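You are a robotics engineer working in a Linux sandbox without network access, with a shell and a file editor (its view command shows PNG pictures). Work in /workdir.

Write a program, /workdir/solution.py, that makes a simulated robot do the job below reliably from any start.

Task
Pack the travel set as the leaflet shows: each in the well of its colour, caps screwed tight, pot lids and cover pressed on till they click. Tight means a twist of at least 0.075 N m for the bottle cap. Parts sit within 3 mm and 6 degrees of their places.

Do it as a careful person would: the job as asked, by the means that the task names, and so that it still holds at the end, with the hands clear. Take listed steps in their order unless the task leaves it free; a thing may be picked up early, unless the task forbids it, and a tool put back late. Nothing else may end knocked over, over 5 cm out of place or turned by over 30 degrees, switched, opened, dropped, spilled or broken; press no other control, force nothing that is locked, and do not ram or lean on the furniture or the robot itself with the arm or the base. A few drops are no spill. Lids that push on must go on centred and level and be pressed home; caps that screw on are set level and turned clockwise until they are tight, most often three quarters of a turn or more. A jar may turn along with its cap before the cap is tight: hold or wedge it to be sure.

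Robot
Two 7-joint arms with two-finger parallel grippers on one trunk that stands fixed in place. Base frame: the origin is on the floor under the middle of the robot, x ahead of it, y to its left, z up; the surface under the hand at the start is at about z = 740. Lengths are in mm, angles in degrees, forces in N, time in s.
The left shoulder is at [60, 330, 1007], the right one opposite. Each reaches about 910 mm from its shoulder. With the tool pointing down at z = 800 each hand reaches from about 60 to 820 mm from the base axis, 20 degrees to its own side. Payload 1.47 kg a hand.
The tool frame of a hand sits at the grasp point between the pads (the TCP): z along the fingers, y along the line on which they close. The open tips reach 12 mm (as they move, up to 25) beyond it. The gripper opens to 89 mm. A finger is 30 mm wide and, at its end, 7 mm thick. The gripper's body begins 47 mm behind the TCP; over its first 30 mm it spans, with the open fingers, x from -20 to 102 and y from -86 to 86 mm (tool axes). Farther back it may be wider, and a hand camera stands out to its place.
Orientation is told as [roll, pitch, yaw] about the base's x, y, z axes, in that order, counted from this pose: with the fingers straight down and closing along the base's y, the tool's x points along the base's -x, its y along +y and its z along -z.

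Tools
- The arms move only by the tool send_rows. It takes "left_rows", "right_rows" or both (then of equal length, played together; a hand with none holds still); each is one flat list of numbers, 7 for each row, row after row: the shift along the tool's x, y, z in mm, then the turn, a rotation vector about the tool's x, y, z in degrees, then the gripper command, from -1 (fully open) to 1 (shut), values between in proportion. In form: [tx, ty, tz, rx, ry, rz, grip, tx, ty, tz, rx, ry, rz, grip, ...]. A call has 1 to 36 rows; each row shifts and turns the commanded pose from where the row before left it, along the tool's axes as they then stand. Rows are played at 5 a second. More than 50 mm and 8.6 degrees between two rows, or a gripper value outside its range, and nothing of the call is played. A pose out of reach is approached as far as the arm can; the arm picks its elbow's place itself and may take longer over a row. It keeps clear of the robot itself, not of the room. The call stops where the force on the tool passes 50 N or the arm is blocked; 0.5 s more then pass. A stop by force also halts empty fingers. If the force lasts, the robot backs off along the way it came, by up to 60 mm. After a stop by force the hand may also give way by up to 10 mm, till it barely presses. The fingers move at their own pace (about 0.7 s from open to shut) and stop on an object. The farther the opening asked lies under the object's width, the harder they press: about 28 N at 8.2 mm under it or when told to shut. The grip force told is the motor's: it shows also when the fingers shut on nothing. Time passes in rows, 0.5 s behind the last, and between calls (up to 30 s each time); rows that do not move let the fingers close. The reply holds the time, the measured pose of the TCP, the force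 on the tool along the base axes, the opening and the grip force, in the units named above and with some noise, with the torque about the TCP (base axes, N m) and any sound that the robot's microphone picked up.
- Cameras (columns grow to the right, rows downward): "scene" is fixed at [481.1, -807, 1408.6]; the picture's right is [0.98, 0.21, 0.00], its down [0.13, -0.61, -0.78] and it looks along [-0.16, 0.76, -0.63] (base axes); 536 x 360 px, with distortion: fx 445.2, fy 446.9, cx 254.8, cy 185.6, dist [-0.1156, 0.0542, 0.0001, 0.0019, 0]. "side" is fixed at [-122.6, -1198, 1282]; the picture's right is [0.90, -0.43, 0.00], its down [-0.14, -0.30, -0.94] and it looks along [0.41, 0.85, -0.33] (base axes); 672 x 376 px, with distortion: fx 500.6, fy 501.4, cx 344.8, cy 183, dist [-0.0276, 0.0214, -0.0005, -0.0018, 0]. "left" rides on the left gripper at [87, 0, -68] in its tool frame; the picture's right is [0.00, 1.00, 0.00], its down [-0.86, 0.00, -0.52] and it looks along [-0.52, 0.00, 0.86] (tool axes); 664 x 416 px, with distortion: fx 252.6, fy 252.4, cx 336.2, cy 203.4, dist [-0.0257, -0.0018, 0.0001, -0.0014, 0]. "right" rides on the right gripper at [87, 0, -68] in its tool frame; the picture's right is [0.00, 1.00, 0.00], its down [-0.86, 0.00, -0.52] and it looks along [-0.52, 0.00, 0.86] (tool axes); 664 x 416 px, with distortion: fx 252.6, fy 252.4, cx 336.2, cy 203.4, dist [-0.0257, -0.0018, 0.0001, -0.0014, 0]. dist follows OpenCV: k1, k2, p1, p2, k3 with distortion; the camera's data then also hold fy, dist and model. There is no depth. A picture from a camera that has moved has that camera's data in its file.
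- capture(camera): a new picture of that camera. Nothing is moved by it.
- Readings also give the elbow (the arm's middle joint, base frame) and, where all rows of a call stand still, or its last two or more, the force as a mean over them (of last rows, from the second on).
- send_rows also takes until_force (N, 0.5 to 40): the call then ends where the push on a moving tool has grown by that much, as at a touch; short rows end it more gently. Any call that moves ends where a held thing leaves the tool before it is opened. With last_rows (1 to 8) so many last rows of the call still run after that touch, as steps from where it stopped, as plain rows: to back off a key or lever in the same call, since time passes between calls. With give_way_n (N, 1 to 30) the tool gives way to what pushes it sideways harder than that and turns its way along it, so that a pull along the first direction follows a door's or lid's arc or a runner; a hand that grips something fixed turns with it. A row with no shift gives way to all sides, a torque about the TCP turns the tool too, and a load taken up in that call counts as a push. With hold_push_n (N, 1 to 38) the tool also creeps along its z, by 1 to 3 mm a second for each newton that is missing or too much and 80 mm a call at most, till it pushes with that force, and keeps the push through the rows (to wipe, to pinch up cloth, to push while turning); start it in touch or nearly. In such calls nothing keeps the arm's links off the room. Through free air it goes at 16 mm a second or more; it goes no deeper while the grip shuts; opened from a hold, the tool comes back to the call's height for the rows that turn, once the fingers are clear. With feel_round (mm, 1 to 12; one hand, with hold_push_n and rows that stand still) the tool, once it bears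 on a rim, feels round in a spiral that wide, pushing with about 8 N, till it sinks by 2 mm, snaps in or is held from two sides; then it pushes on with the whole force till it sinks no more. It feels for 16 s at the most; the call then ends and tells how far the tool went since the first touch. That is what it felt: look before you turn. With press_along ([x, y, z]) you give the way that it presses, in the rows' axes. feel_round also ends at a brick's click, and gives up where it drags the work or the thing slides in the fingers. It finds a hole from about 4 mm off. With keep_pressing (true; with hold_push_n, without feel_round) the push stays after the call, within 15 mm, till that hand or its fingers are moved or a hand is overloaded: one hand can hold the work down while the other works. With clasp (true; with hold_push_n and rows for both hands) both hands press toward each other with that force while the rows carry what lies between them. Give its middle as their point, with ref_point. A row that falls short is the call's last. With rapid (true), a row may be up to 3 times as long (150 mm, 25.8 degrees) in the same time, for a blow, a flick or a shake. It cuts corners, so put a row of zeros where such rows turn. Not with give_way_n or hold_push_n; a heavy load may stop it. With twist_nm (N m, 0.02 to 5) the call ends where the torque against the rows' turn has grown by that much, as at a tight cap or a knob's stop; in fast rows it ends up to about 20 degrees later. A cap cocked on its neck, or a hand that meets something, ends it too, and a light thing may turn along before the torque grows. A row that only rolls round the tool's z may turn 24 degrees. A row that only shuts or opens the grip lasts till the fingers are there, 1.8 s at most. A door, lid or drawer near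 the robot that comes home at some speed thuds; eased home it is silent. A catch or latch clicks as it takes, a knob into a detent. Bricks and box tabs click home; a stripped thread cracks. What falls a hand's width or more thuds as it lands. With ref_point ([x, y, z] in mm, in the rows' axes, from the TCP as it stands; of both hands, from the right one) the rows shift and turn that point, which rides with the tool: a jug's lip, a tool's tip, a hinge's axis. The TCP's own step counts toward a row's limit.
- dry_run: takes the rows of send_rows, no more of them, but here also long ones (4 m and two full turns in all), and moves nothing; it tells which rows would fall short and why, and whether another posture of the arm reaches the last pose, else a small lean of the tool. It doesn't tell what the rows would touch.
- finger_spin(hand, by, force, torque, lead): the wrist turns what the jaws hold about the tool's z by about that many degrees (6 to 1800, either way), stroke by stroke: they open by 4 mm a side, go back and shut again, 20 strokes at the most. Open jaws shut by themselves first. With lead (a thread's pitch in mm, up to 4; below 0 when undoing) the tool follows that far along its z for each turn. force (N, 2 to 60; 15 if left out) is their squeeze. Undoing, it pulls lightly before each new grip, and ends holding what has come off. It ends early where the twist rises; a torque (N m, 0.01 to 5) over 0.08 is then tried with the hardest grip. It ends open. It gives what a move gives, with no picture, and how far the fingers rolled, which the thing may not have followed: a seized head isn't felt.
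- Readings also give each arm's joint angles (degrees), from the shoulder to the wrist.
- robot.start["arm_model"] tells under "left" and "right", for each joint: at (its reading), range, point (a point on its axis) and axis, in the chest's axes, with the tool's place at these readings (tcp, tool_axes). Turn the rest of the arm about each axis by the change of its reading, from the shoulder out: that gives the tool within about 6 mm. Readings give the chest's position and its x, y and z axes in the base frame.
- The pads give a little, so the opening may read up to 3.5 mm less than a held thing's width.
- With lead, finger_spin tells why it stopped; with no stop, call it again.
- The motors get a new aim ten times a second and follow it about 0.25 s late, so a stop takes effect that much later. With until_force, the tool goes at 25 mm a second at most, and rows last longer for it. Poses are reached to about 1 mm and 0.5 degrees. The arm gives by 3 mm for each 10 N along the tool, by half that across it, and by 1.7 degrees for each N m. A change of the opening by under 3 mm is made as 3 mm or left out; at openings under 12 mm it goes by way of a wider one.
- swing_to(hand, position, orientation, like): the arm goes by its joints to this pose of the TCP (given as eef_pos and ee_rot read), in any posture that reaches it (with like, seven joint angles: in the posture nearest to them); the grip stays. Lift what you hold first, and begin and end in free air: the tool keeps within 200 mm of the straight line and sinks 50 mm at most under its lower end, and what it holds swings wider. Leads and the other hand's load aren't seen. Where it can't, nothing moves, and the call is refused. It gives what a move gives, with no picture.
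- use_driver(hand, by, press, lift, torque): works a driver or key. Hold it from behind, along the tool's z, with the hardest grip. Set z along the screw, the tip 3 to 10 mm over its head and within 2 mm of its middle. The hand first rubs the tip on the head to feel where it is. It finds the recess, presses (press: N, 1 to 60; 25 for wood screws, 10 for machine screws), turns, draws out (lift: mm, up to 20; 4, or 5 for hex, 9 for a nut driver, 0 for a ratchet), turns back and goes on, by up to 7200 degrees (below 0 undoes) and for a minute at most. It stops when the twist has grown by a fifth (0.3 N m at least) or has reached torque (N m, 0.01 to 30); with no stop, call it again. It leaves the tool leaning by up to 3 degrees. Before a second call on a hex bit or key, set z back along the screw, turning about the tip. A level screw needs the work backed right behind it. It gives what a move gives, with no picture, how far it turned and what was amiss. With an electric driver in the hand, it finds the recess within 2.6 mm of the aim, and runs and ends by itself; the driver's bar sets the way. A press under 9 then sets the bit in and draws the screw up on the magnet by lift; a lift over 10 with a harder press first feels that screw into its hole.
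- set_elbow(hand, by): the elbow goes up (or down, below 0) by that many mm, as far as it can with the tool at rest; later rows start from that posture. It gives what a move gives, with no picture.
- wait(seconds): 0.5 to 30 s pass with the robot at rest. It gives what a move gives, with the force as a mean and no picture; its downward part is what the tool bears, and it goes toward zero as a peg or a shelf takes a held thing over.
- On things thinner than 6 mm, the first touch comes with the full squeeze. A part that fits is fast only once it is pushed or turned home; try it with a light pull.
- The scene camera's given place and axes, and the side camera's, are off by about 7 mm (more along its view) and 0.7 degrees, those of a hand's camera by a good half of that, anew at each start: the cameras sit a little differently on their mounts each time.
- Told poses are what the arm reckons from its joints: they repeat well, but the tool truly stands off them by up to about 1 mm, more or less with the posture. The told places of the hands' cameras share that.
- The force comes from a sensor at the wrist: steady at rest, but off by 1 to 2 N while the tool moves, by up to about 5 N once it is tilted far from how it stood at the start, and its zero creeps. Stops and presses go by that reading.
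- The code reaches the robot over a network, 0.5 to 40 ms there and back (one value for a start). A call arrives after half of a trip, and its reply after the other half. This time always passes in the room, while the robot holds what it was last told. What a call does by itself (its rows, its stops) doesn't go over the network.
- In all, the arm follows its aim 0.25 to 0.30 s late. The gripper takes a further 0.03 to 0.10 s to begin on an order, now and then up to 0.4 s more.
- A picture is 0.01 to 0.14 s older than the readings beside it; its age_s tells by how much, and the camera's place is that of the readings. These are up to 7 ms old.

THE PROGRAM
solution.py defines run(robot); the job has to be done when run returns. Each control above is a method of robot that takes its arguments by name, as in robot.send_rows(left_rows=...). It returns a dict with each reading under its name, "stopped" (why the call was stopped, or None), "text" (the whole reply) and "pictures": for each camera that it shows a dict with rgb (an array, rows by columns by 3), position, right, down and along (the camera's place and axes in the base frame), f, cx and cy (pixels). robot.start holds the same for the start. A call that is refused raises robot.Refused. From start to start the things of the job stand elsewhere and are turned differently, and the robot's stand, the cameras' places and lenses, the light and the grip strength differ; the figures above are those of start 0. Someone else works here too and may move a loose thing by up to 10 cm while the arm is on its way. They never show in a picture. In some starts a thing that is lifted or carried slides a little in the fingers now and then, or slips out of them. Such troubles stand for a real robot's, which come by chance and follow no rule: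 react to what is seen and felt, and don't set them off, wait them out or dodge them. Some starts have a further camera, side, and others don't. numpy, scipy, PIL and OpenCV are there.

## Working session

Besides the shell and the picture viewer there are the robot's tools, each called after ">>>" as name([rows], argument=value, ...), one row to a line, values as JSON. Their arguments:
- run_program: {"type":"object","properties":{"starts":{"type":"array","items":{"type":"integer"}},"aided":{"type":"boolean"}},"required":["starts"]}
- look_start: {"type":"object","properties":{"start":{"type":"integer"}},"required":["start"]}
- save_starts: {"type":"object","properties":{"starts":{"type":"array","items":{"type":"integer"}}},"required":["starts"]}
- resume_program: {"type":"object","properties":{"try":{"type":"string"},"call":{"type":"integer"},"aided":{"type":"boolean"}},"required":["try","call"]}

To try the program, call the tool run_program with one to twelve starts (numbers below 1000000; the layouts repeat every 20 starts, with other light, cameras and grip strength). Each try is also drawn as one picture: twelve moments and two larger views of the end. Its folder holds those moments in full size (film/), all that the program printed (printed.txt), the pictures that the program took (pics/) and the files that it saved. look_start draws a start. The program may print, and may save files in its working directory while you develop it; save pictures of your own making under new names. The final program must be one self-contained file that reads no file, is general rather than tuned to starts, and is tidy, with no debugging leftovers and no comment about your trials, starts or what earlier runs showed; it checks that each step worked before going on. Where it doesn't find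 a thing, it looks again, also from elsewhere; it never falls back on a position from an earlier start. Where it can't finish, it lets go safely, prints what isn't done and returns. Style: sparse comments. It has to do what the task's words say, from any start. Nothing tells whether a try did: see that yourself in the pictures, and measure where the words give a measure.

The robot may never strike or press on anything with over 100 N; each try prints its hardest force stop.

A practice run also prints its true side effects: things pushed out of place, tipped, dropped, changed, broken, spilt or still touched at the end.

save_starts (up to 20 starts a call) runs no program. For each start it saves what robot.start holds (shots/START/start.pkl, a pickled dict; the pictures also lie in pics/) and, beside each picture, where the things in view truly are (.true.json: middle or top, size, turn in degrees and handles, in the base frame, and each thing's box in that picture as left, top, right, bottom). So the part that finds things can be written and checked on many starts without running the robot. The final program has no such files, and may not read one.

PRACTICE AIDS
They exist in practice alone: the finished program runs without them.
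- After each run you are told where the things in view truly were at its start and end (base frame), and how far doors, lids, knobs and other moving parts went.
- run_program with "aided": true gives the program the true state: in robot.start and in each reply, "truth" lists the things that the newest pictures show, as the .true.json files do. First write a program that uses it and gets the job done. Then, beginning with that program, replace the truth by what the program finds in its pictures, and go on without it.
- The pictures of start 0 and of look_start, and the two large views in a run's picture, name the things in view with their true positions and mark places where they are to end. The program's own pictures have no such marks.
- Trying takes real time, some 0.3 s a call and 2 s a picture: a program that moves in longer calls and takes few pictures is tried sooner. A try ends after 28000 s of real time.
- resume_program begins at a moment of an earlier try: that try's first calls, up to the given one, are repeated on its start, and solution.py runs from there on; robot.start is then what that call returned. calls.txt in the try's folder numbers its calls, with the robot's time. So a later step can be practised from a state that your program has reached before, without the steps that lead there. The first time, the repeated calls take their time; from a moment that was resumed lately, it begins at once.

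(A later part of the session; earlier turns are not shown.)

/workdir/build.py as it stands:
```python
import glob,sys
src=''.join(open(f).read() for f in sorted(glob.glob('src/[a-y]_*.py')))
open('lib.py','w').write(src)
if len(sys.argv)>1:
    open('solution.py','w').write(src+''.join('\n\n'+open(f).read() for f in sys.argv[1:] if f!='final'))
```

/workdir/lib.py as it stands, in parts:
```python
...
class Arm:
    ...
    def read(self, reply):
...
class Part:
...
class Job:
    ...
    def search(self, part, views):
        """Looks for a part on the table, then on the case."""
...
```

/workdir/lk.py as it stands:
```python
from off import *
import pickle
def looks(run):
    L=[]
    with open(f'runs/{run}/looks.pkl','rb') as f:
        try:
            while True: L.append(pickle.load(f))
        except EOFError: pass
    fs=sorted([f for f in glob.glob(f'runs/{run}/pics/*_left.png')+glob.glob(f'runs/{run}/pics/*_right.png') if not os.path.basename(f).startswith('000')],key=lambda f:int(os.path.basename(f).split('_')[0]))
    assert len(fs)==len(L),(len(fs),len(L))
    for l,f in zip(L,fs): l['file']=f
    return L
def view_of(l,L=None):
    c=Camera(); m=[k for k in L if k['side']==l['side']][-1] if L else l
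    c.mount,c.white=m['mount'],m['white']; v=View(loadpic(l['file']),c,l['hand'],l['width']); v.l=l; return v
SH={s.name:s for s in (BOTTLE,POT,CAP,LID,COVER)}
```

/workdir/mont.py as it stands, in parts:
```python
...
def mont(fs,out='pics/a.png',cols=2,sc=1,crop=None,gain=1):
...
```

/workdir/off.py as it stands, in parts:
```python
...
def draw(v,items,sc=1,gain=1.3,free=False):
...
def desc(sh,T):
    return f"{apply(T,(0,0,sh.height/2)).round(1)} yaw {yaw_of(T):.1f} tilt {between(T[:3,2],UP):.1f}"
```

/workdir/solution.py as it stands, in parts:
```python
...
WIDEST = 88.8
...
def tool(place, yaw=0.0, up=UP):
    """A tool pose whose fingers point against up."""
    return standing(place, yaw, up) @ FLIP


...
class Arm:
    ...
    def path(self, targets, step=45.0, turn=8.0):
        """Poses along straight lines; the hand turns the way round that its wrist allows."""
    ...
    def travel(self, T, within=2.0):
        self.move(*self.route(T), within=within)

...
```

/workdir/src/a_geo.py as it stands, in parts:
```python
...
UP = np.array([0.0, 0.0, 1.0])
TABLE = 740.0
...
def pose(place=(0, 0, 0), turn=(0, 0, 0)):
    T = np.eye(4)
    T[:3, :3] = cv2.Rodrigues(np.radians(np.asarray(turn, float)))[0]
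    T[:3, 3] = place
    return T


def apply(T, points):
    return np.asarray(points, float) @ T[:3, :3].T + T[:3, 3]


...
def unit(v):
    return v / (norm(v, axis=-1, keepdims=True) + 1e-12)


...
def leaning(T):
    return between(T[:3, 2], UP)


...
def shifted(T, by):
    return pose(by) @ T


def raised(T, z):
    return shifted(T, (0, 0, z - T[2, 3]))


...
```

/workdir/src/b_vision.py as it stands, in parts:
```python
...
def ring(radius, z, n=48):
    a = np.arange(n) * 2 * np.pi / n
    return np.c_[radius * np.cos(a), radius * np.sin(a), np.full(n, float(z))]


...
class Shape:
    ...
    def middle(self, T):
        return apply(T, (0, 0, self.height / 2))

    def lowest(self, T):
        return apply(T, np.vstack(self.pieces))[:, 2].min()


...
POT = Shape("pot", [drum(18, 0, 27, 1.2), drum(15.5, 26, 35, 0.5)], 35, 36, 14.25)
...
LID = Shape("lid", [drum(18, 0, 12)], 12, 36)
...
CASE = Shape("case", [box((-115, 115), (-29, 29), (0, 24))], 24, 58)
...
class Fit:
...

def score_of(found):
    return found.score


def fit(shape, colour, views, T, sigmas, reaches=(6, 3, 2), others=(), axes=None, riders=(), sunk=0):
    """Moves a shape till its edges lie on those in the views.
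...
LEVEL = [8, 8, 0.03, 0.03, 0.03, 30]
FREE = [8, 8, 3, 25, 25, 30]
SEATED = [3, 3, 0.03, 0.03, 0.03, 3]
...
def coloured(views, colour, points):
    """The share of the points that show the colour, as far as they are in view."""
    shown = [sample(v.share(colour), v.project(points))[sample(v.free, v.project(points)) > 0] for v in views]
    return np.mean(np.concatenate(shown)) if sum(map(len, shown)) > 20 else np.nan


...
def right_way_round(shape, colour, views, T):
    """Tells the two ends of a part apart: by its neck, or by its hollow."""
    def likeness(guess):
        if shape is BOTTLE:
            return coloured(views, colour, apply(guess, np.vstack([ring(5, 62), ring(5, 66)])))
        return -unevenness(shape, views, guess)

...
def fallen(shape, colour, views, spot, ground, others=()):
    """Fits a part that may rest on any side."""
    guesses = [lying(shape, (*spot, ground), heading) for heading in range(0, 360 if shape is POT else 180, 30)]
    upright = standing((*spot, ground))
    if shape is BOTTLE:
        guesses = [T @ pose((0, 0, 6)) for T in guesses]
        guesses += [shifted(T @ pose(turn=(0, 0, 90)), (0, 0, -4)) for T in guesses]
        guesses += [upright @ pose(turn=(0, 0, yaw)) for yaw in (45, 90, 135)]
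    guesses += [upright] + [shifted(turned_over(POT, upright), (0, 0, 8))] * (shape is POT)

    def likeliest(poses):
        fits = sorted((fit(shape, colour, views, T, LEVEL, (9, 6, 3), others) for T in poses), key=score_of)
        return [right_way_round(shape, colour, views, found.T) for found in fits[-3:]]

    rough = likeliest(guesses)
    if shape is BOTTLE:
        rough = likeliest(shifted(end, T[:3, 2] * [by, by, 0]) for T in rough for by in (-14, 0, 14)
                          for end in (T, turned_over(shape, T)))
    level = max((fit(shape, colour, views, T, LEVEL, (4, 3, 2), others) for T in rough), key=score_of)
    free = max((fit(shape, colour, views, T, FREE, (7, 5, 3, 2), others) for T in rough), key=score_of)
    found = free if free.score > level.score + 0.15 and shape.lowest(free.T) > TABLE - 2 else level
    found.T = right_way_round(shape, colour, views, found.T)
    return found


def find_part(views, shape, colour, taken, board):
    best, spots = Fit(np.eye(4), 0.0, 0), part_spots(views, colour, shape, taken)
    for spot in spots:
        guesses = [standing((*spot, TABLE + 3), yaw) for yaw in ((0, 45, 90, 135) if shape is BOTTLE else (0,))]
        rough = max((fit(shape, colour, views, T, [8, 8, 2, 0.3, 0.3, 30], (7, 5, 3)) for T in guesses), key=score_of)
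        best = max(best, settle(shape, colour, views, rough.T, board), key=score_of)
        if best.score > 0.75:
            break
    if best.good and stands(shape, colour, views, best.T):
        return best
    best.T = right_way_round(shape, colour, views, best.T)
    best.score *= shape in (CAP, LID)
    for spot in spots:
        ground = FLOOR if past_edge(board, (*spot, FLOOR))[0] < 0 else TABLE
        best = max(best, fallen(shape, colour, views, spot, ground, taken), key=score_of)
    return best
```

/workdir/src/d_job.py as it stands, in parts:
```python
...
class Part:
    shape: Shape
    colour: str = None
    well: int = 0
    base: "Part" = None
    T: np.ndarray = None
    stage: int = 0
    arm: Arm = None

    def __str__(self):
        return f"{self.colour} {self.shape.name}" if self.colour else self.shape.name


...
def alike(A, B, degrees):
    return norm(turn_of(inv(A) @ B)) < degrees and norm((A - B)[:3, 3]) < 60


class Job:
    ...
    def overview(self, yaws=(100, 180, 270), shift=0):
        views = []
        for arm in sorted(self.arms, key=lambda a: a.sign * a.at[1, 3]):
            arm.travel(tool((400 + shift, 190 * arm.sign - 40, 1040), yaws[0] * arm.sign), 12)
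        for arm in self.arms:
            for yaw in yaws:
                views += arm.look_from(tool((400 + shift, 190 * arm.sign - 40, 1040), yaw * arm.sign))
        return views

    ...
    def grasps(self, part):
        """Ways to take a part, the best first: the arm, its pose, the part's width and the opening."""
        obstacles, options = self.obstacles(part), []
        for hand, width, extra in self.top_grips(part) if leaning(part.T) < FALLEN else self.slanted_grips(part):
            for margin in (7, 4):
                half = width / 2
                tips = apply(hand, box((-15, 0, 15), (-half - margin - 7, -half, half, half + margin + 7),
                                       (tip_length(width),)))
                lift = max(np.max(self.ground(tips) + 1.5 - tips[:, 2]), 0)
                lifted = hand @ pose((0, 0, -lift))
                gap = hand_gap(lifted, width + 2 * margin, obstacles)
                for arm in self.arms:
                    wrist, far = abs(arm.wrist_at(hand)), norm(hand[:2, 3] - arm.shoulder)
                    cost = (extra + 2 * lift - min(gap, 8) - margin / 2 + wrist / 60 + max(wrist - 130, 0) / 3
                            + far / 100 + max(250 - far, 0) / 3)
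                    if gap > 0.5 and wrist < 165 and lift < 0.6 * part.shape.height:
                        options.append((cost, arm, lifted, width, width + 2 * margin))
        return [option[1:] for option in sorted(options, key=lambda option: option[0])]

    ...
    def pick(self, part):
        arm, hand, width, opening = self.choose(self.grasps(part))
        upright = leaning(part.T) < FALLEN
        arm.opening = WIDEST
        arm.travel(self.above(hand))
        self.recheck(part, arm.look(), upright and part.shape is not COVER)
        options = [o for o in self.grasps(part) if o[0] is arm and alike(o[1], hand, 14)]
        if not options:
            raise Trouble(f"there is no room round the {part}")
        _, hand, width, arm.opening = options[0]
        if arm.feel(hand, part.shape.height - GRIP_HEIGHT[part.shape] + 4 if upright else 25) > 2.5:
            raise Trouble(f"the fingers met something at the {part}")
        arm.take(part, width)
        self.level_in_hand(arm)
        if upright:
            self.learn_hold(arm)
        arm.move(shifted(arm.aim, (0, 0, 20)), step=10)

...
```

View /workdir/pics/a.png

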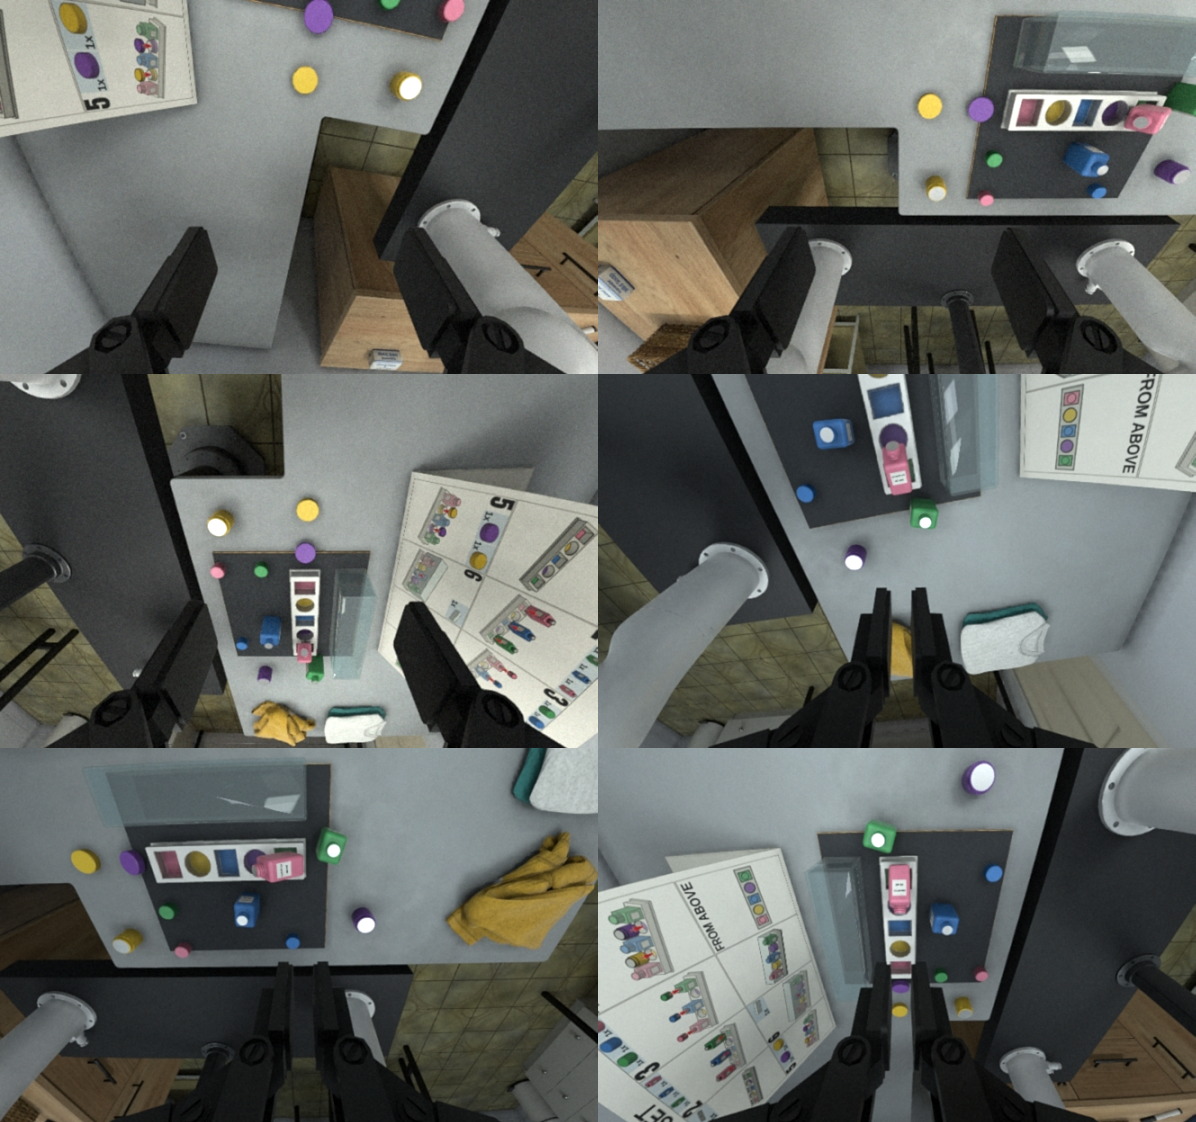

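```bash
cd /workdir && python - <<'EOF'
p='src/b_vision.py'; s=open(p).read()
old=s[s.index("    level = max((fit(shape, colour, views, T, LEVEL, (4, 3, 2), others) for T in rough)"):s.index("def find_part(")]
new='''    found = max((fit(shape, colour, views, T, LEVEL, (4, 3, 2), others) for T in rough), key=score_of)
    if found.score < 0.8:
        tipped = [turned_about(T, shape.middle(T), unit(np.cross(T[:3, 2], UP) + T[:3, 0] / 1000) * angle)
                  for T in rough for angle in (-35, 0, 35)]
        free = max((fit(shape, colour, views, T, FREE, (5, 3, 2), others) for T in likeliest(tipped, FREE)), key=score_of)
        if free.score > found.score + 0.1 and shape.lowest(free.T) > TABLE - 2:
            found = free
    found.T = right_way_round(shape, colour, views, found.T)
    return found


'''
s=s.replace(old,new).replace('''    def likeliest(poses):
        fits = sorted((fit(shape, colour, views, T, LEVEL, (9, 6, 3), others)''','''    def likeliest(poses, sigmas=LEVEL):
        fits = sorted((fit(shape, colour, views, T, sigmas, (9, 6, 3), others)''')
open(p,'w').write(s)
p='src/a_geo.py'; s=open(p).read()
s=s.replace('''def raised(T, z):''','''def turned_about(T, point, turn):
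    return pose(point, turn) @ shifted(T, -point)


def raised(T, z):''')
open(p,'w').write(s)
EOF
python build.py; cat > v12.py <<'EOF'
from lk import *
from multiprocessing import Pool
import itertools
class R:
    Refused=Exception
    start=pickle.load(open('shots/0/start.pkl','rb'))
def job_at(l):
    J=Job(R); J.case,J.board=l['case'],l['board']
    for n,c,w,T,st in l['parts'][:-1]:
        base=next((p for p in J.parts if p.colour==c),None); J.parts.append(Part(SH[n],c,w,base,T,st))
    J.cover.T,J.cover.stage=l['parts'][-1][3:]
    return J
def groups(L,after):
    G=[];g=[]
    for l in L:
        if l['call']<after: continue
        hi=l['hand'][2,3]>1000
        if l['who']!='look_from' or (g and (hi!=(g[-1]['hand'][2,3]>1000) or (hi and g[-1]['side']=='right' and l['side']=='left'))):
            if g: G.append(g)
            g=[]
        if l['who']=='look_from': g.append(l)
    return G+[g]*bool(g)
def one(a):
    Ls,name=a; vs=[view_of(l) for l in Ls]; J=job_at(Ls[-1]); p=next(p for p in J.parts+[J.cover] if str(p)==name); p.T=None
    t0=time.time(); J.search(p,vs); tr=[t for l in Ls for t in l['truth'] if t['name'].endswith(p.shape.name)]
    if p.T is None: return f"{Ls[0]['call']} {len(vs)} None stage {p.stage} {time.time()-t0:.0f}s"
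    c=p.shape.middle(p.T); t=min(tr,key=lambda t:norm(c-t['centre']))
    return f"{Ls[0]['call']} {len(vs)} {c.round()} e{norm(c-t['centre']):.1f} t{leaning(p.T):.0f}/{t['tilt']} {time.time()-t0:.0f}s"
def check(run,name,after,n=99):
    with Pool(2) as p:
        for r in p.map(one,[(g,name) for g in groups(looks(run),after)[:n]]): print(run,name,r)
if __name__=='__main__':
    check('026_start11','pink bottle',59); check('025_start11','pink bottle',59,2); check('025_start3','blue bottle',118,4)
EOF
python v12.py
```

```text
026_start11 pink bottle 68 6 [ 402. -205.  782.] e12.3 t129/53 14s
026_start11 pink bottle 87 4 [ 403. -205.  783.] e11.9 t128/53 5s
026_start11 pink bottle 106 8 [ 402. -205.  783.] e11.1 t127/53 15s
026_start11 pink bottle 136 6 [ 403. -205.  781.] e12.4 t130/53 13s
026_start11 pink bottle 155 4 [ 402. -205.  783.] e11.8 t128/53 5s
026_start11 pink bottle 174 8 [ 402. -206.  781.] e12.8 t129/53 19s
026_start11 pink bottle 199 4 [ 403. -205.  783.] e11.7 t128/53 6s
026_start11 pink bottle 218 6 [ 402. -205.  782.] e11.8 t129/53 14s
026_start11 pink bottle 242 8 [ 403. -206.  783.] e12.0 t128/53 9s
026_start11 pink bottle 267 4 [ 402. -196.  790.] e0.5 t52/53 6s
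025_start11 pink bottle 68 6 [ 405. -194.  784.] e5.1 t75/66 8s
025_start11 pink bottle 87 4 [ 406. -194.  789.] e0.3 t66/66 6s
025_start3 blue bottle 127 6 [ 421. -236.  759.] e1.5 t90/90 7s
025_start3 blue bottle 151 8 [ 421. -236.  759.] e1.4 t90/90 9s
025_start3 blue bottle 181 6 [ 421. -236.  759.] e1.2 t90/90 7s
025_start3 blue bottle 200 4 [ 421. -236.  759.] e0.9 t90/90 4s
```

```bash
cd /workdir && python - <<'EOF'
p='src/b_vision.py'; s=open(p).read()
s=s.replace('''            return coloured(views, colour, apply(guess, np.vstack([ring(5, 62), ring(5, 66)])))
''','''            return fit(shape, colour, views, guess, SEATED, (3, 2)).count
''')
open(p,'w').write(s)
EOF
python build.py; python v12.py; python v9.py
```

```text
026_start11 pink bottle 68 6 [ 402. -195.  790.] e1.4 t53/53 17s
026_start11 pink bottle 87 4 [ 402. -195.  790.] e0.9 t53/53 7s
026_start11 pink bottle 106 8 [ 402. -195.  791.] e1.2 t53/53 19s
026_start11 pink bottle 136 6 [ 402. -195.  790.] e1.3 t51/53 18s
026_start11 pink bottle 155 4 [ 402. -195.  790.] e1.0 t53/53 7s
026_start11 pink bottle 174 8 [ 402. -195.  790.] e0.9 t53/53 22s
026_start11 pink bottle 199 4 [ 402. -195.  790.] e1.1 t53/53 7s
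026_start11 pink bottle 218 6 [ 402. -195.  790.] e1.3 t53/53 18s
026_start11 pink bottle 242 8 [ 403. -195.  790.] e1.1 t55/53 11s
026_start11 pink bottle 267 4 [ 402. -195.  790.] e0.8 t53/53 7s
025_start11 pink bottle 68 6 [ 405. -194.  784.] e5.1 t75/66 9s
025_start11 pink bottle 87 4 [ 406. -194.  789.] e0.3 t66/66 6s
025_start3 blue bottle 127 6 [ 421. -236.  759.] e1.5 t90/90 8s
025_start3 blue bottle 151 8 [ 421. -236.  759.] e1.4 t90/90 11s
025_start3 blue bottle 181 6 [ 421. -236.  759.] e1.2 t90/90 8s
025_start3 blue bottle 200 4 [ 421. -236.  759.] e0.9 t90/90 5s
024_start7 6
   pink bottle e0.4 t90/90 s0.80 9s | pink cap e125.5 t180/90 s0.29 u0.18/0.78 1s
   blue bottle e0.6 t90/90 s0.70 9s | blue cap e1.0 t180/180 s1.00 u0.18/1.27 1s
   green bottle e8.7 t81/90 s0.67 8s | green cap e338.9 t90/90 s0.52 u0.18/0.18 1s
   yellow pot e0.9 t0/0 s0.97 0s | yellow lid e1.4 t169/169 s0.92 u0.18/0.31 1s
   purple pot e76.3 t172/0 s1.00 3s | purple lid e217.3 t158/0 s0.89 u0.18/0.58 1s
024_start7 8
   pink bottle e0.2 t90/90 s0.78 13s | pink cap e126.4 t180/90 s0.30 u0.18/0.83 1s
   blue bottle e1.9 t84/90 s0.67 11s | blue cap e1.3 t180/180 s1.00 u0.18/1.46 1s
   green bottle e0.5 t90/90 s0.72 11s | green cap e145.0 t0/90 s0.30 u0.04/0.18 1s
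   yellow pot e0.8 t0/0 s0.97 0s | yellow lid e1.2 t169/169 s0.96 u0.18/0.34 1s
   purple pot e1.1 t0/0 s0.96 0s | purple lid e0.6 t4/0 s0.99 u0.05/0.18 2s
024_start11 6
   pink bottle e1.2 t96/96 s0.96 7s | pink cap e1.3 t180/180 s1.00 u0.18/1.30 1s
   blue bottle e0.5 t0/0 s0.93 0s | blue cap e1.0 t0/0 s0.73 u0.08/0.18 0s
   green bottle e0.3 t0/0 s0.82 0s | green cap e1.1 t0/0 s0.98 u0.05/0.18 0s
   yellow pot e1.2 t0/0 s0.96 0s | yellow lid e0.3 t0/0 s1.00 u0.03/0.18 0s
   purple pot e1.3 t180/180 s0.98 3s | purple lid e309.8 t76/0 s0.67 u0.18/0.33 1s
024_start11 8
   pink bottle e0.9 t97/96 s0.86 10s | pink cap e1.4 t180/180 s1.00 u0.18/1.33 1s
   blue bottle e0.6 t0/0 s0.98 0s | blue cap e0.6 t0/0 s0.84 u0.06/0.18 0s
   green bottle e0.2 t0/0 s0.85 0s | green cap e0.9 t0/0 s0.99 u0.06/0.18 0s
   yellow pot e1.3 t0/0 s0.99 0s | yellow lid e0.6 t0/0 s0.95 u0.04/0.18 0s
   purple pot e0.7 t180/180 s1.00 4s | purple lid e197.6 t17/140 s0.90 u0.06/0.18 0s
024_start8 6
   pink bottle e0.1 t90/90 s0.86 7s | pink cap e0.7 t90/87 s0.97 u0.18/0.64 1s
   blue bottle e0.9 t0/0 s0.96 0s | blue cap e0.9 t0/0 s0.97 u0.07/0.18 0s
   green bottle e6.0 t90/90 s0.86 5s | green cap e133.1 t180/0 s0.35 u0.18/0.52 0s
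   yellow pot e0.7 t0/0 s0.95 0s | yellow lid e0.8 t13/11 s0.95 u0.03/0.18 0s
   purple pot e0.5 t90/90 s0.96 3s | purple lid e0.8 t180/180 s0.84 u0.18/0.35 1s
024_start8 8
   pink bottle e0.2 t90/90 s0.81 9s | pink cap e0.5 t90/87 s0.89 u0.18/0.45 1s
   blue bottle e0.6 t0/0 s0.97 0s | blue cap e1.0 t0/0 s0.95 u0.06/0.18 0s
   green bottle e1.6 t87/90 s0.93 6s | green cap e132.4 t180/0 s0.30 u0.18/0.49 1s
   yellow pot e0.8 t0/0 s0.89 0s | yellow lid e0.9 t14/11 s0.94 u0.03/0.18 0s
   purple pot e0.4 t90/90 s0.85 4s | purple lid e5.1 t164/180 s0.98 u0.18/0.52 1s
```

```bash
cd /workdir && python - <<'EOF'
p='src/b_vision.py'; s=open(p).read()
s=s.replace('''def score_of(found):
    return found.score
''','''def score_of(found):
    return found.score * min(found.count / 25, 1)
''')
open(p,'w').write(s)
EOF
python build.py; cat > v13.py <<'EOF'
from lk import *
ims=[]
for run,sl,col in (('024_start7',slice(-14,-8),'purple'),('024_start11',slice(-14,-8),'purple'),('024_start11',slice(-8,None),'purple')):
    L=looks(run); Ls=L[sl]; vs=[view_of(l,L) for l in Ls]; board=L[-1]['board']; case=[l for l in L if l['case'] is not None][-1]['case']
    taken=[(CASE,case)]
    for sh in (POT,LID):
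        f=find_part(vs,sh,col,taken,board); taken.append((sh,f.T)); print(run,sh.name,desc(sh,f.T),f.score,f.count,board[:3,3].round(),[(t['centre'],t['tilt']) for t in Ls[-2]['truth'] if t['name'].endswith(sh.name)])
    ims+= [draw(v,taken[1:]) for v in (vs[1],vs[-2])]
mont(ims,cols=2,sc=.9)
EOF
python v13.py
```

```text
024_start7 pot [321.2  67.6 772.1] yaw 169.9 tilt 171.8 1.0 131 [379.  35. 740.] [([340.0, 141.0, 763.0], 0), ([400.0, -135.0, 757.0], 0)]
024_start7 lid [ 399.8 -134.4  767.7] yaw -125.4 tilt 157.7 0.8875739644970414 150 [379.  35. 740.] [([355.0, 200.0, 749.0], 169), ([322.0, 68.0, 782.0], 0)]
024_start11 pot [ 304.9 -213.2  763.5] yaw 71.3 tilt 180.0 0.9831932773109243 117 [ 379. -121.  740.] [([281.0, 86.0, 757.0], 0), ([306.0, -213.0, 763.0], 180)]
024_start11 lid [714.   75.1 757. ] yaw 96.3 tilt 76.3 0.6666666666666666 24 [ 379. -121.  740.] [([405.0, 94.0, 746.0], 0), ([401.0, -41.0, 768.0], 140)]
024_start11 pot [ 305.6 -213.3  763.5] yaw -26.4 tilt 180.0 1.0 103 [ 379. -121.  740.] [([281.0, 86.0, 757.0], 0), ([306.0, -213.0, 763.0], 180)]
024_start11 lid [ 303.4 -212.7  775.2] yaw 4.4 tilt 16.9 0.9037037037037037 122 [ 379. -121.  740.] [([405.0, 94.0, 746.0], 0), ([401.0, -41.0, 768.0], 140)]
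```

View /workdir/pics/a.png

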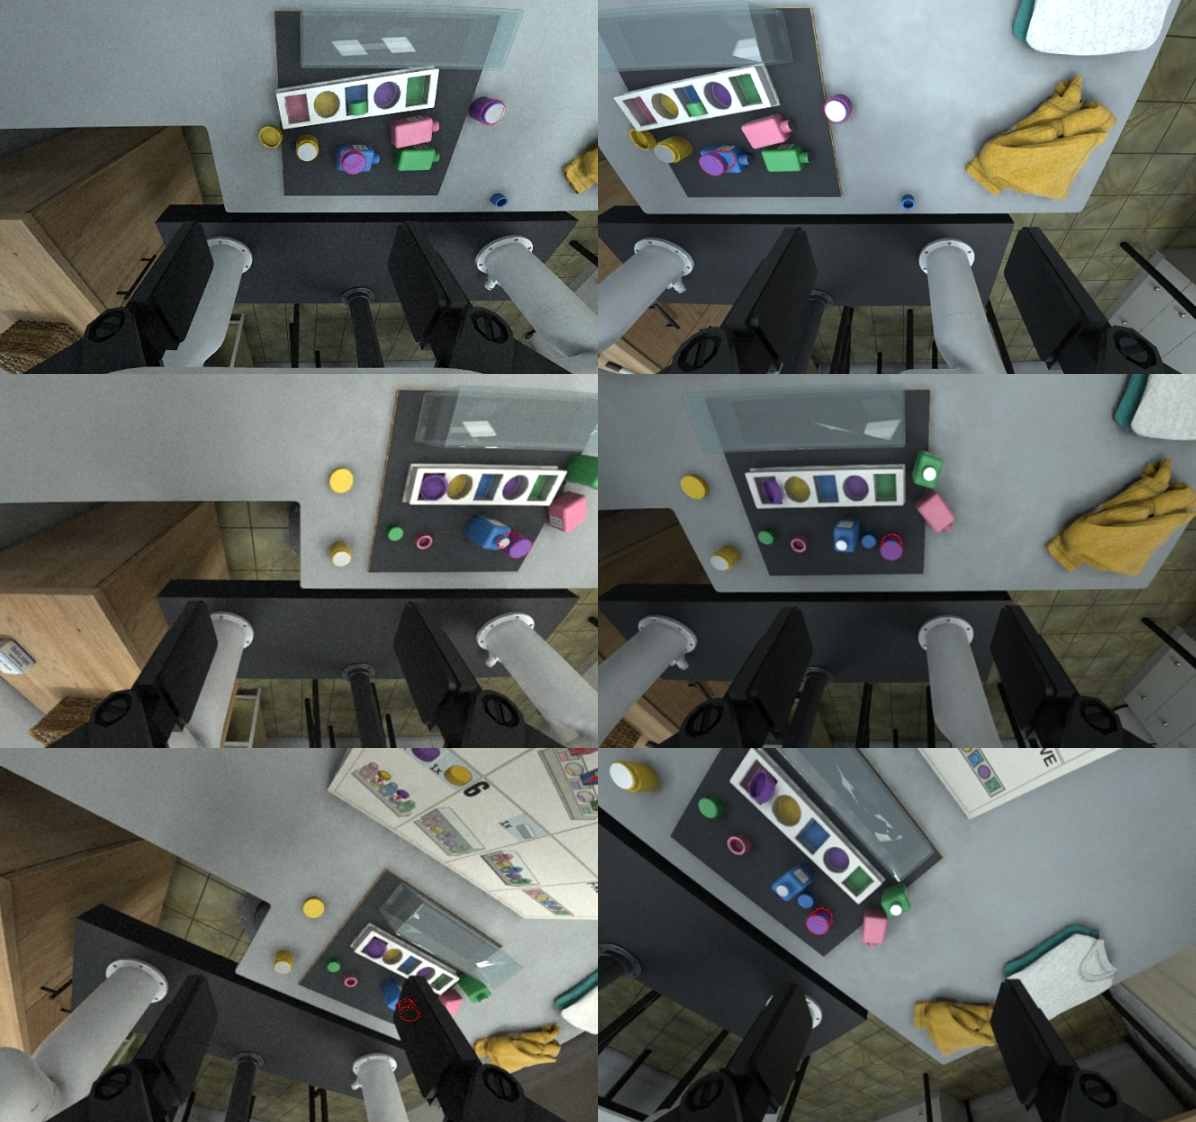

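```bash
cd /workdir && python - <<'EOF'
p='src/d_job.py'; s=open(p).read()
s=s.replace('''            arm.travel(tool((400 + shift, 190 * arm.sign - 40, 1040), yaws[0] * arm.sign), 12)
''','''            arm.opening = arm.opening if arm.part else WIDEST
            arm.travel(tool((400 + shift, 190 * arm.sign - 40, 1040), yaws[0] * arm.sign), 12)
''')
s=s.replace('''    arm: Arm = None

''','''    arm: Arm = None
    tried: tuple = ()

''')
s=s.replace('''            for margin in (7, 4):
                half = width / 2
''','''            extra += 4 * sum(alike(T, hand, 40) for T in part.tried)
            for margin in (7, 4):
                half = width / 2
''')
s=s.replace('''        _, hand, width, arm.opening = options[0]
''','''        _, hand, width, arm.opening = options[0]
        part.tried += (hand,)
''')
open(p,'w').write(s)
EOF
python build.py dev.py && python -c "import ast;ast.parse(open('solution.py').read())"; cat > chk.py <<'EOF'
import sys,glob,re,os
for d in sorted(glob.glob(f'runs/{sys.argv[1]}_*'),key=lambda d:int(d.split('start')[1])):
    print(os.path.basename(d),'|'.join(open(d+'/printed.txt').read().strip().splitlines()))
EOF
```

```text
(no output)
```

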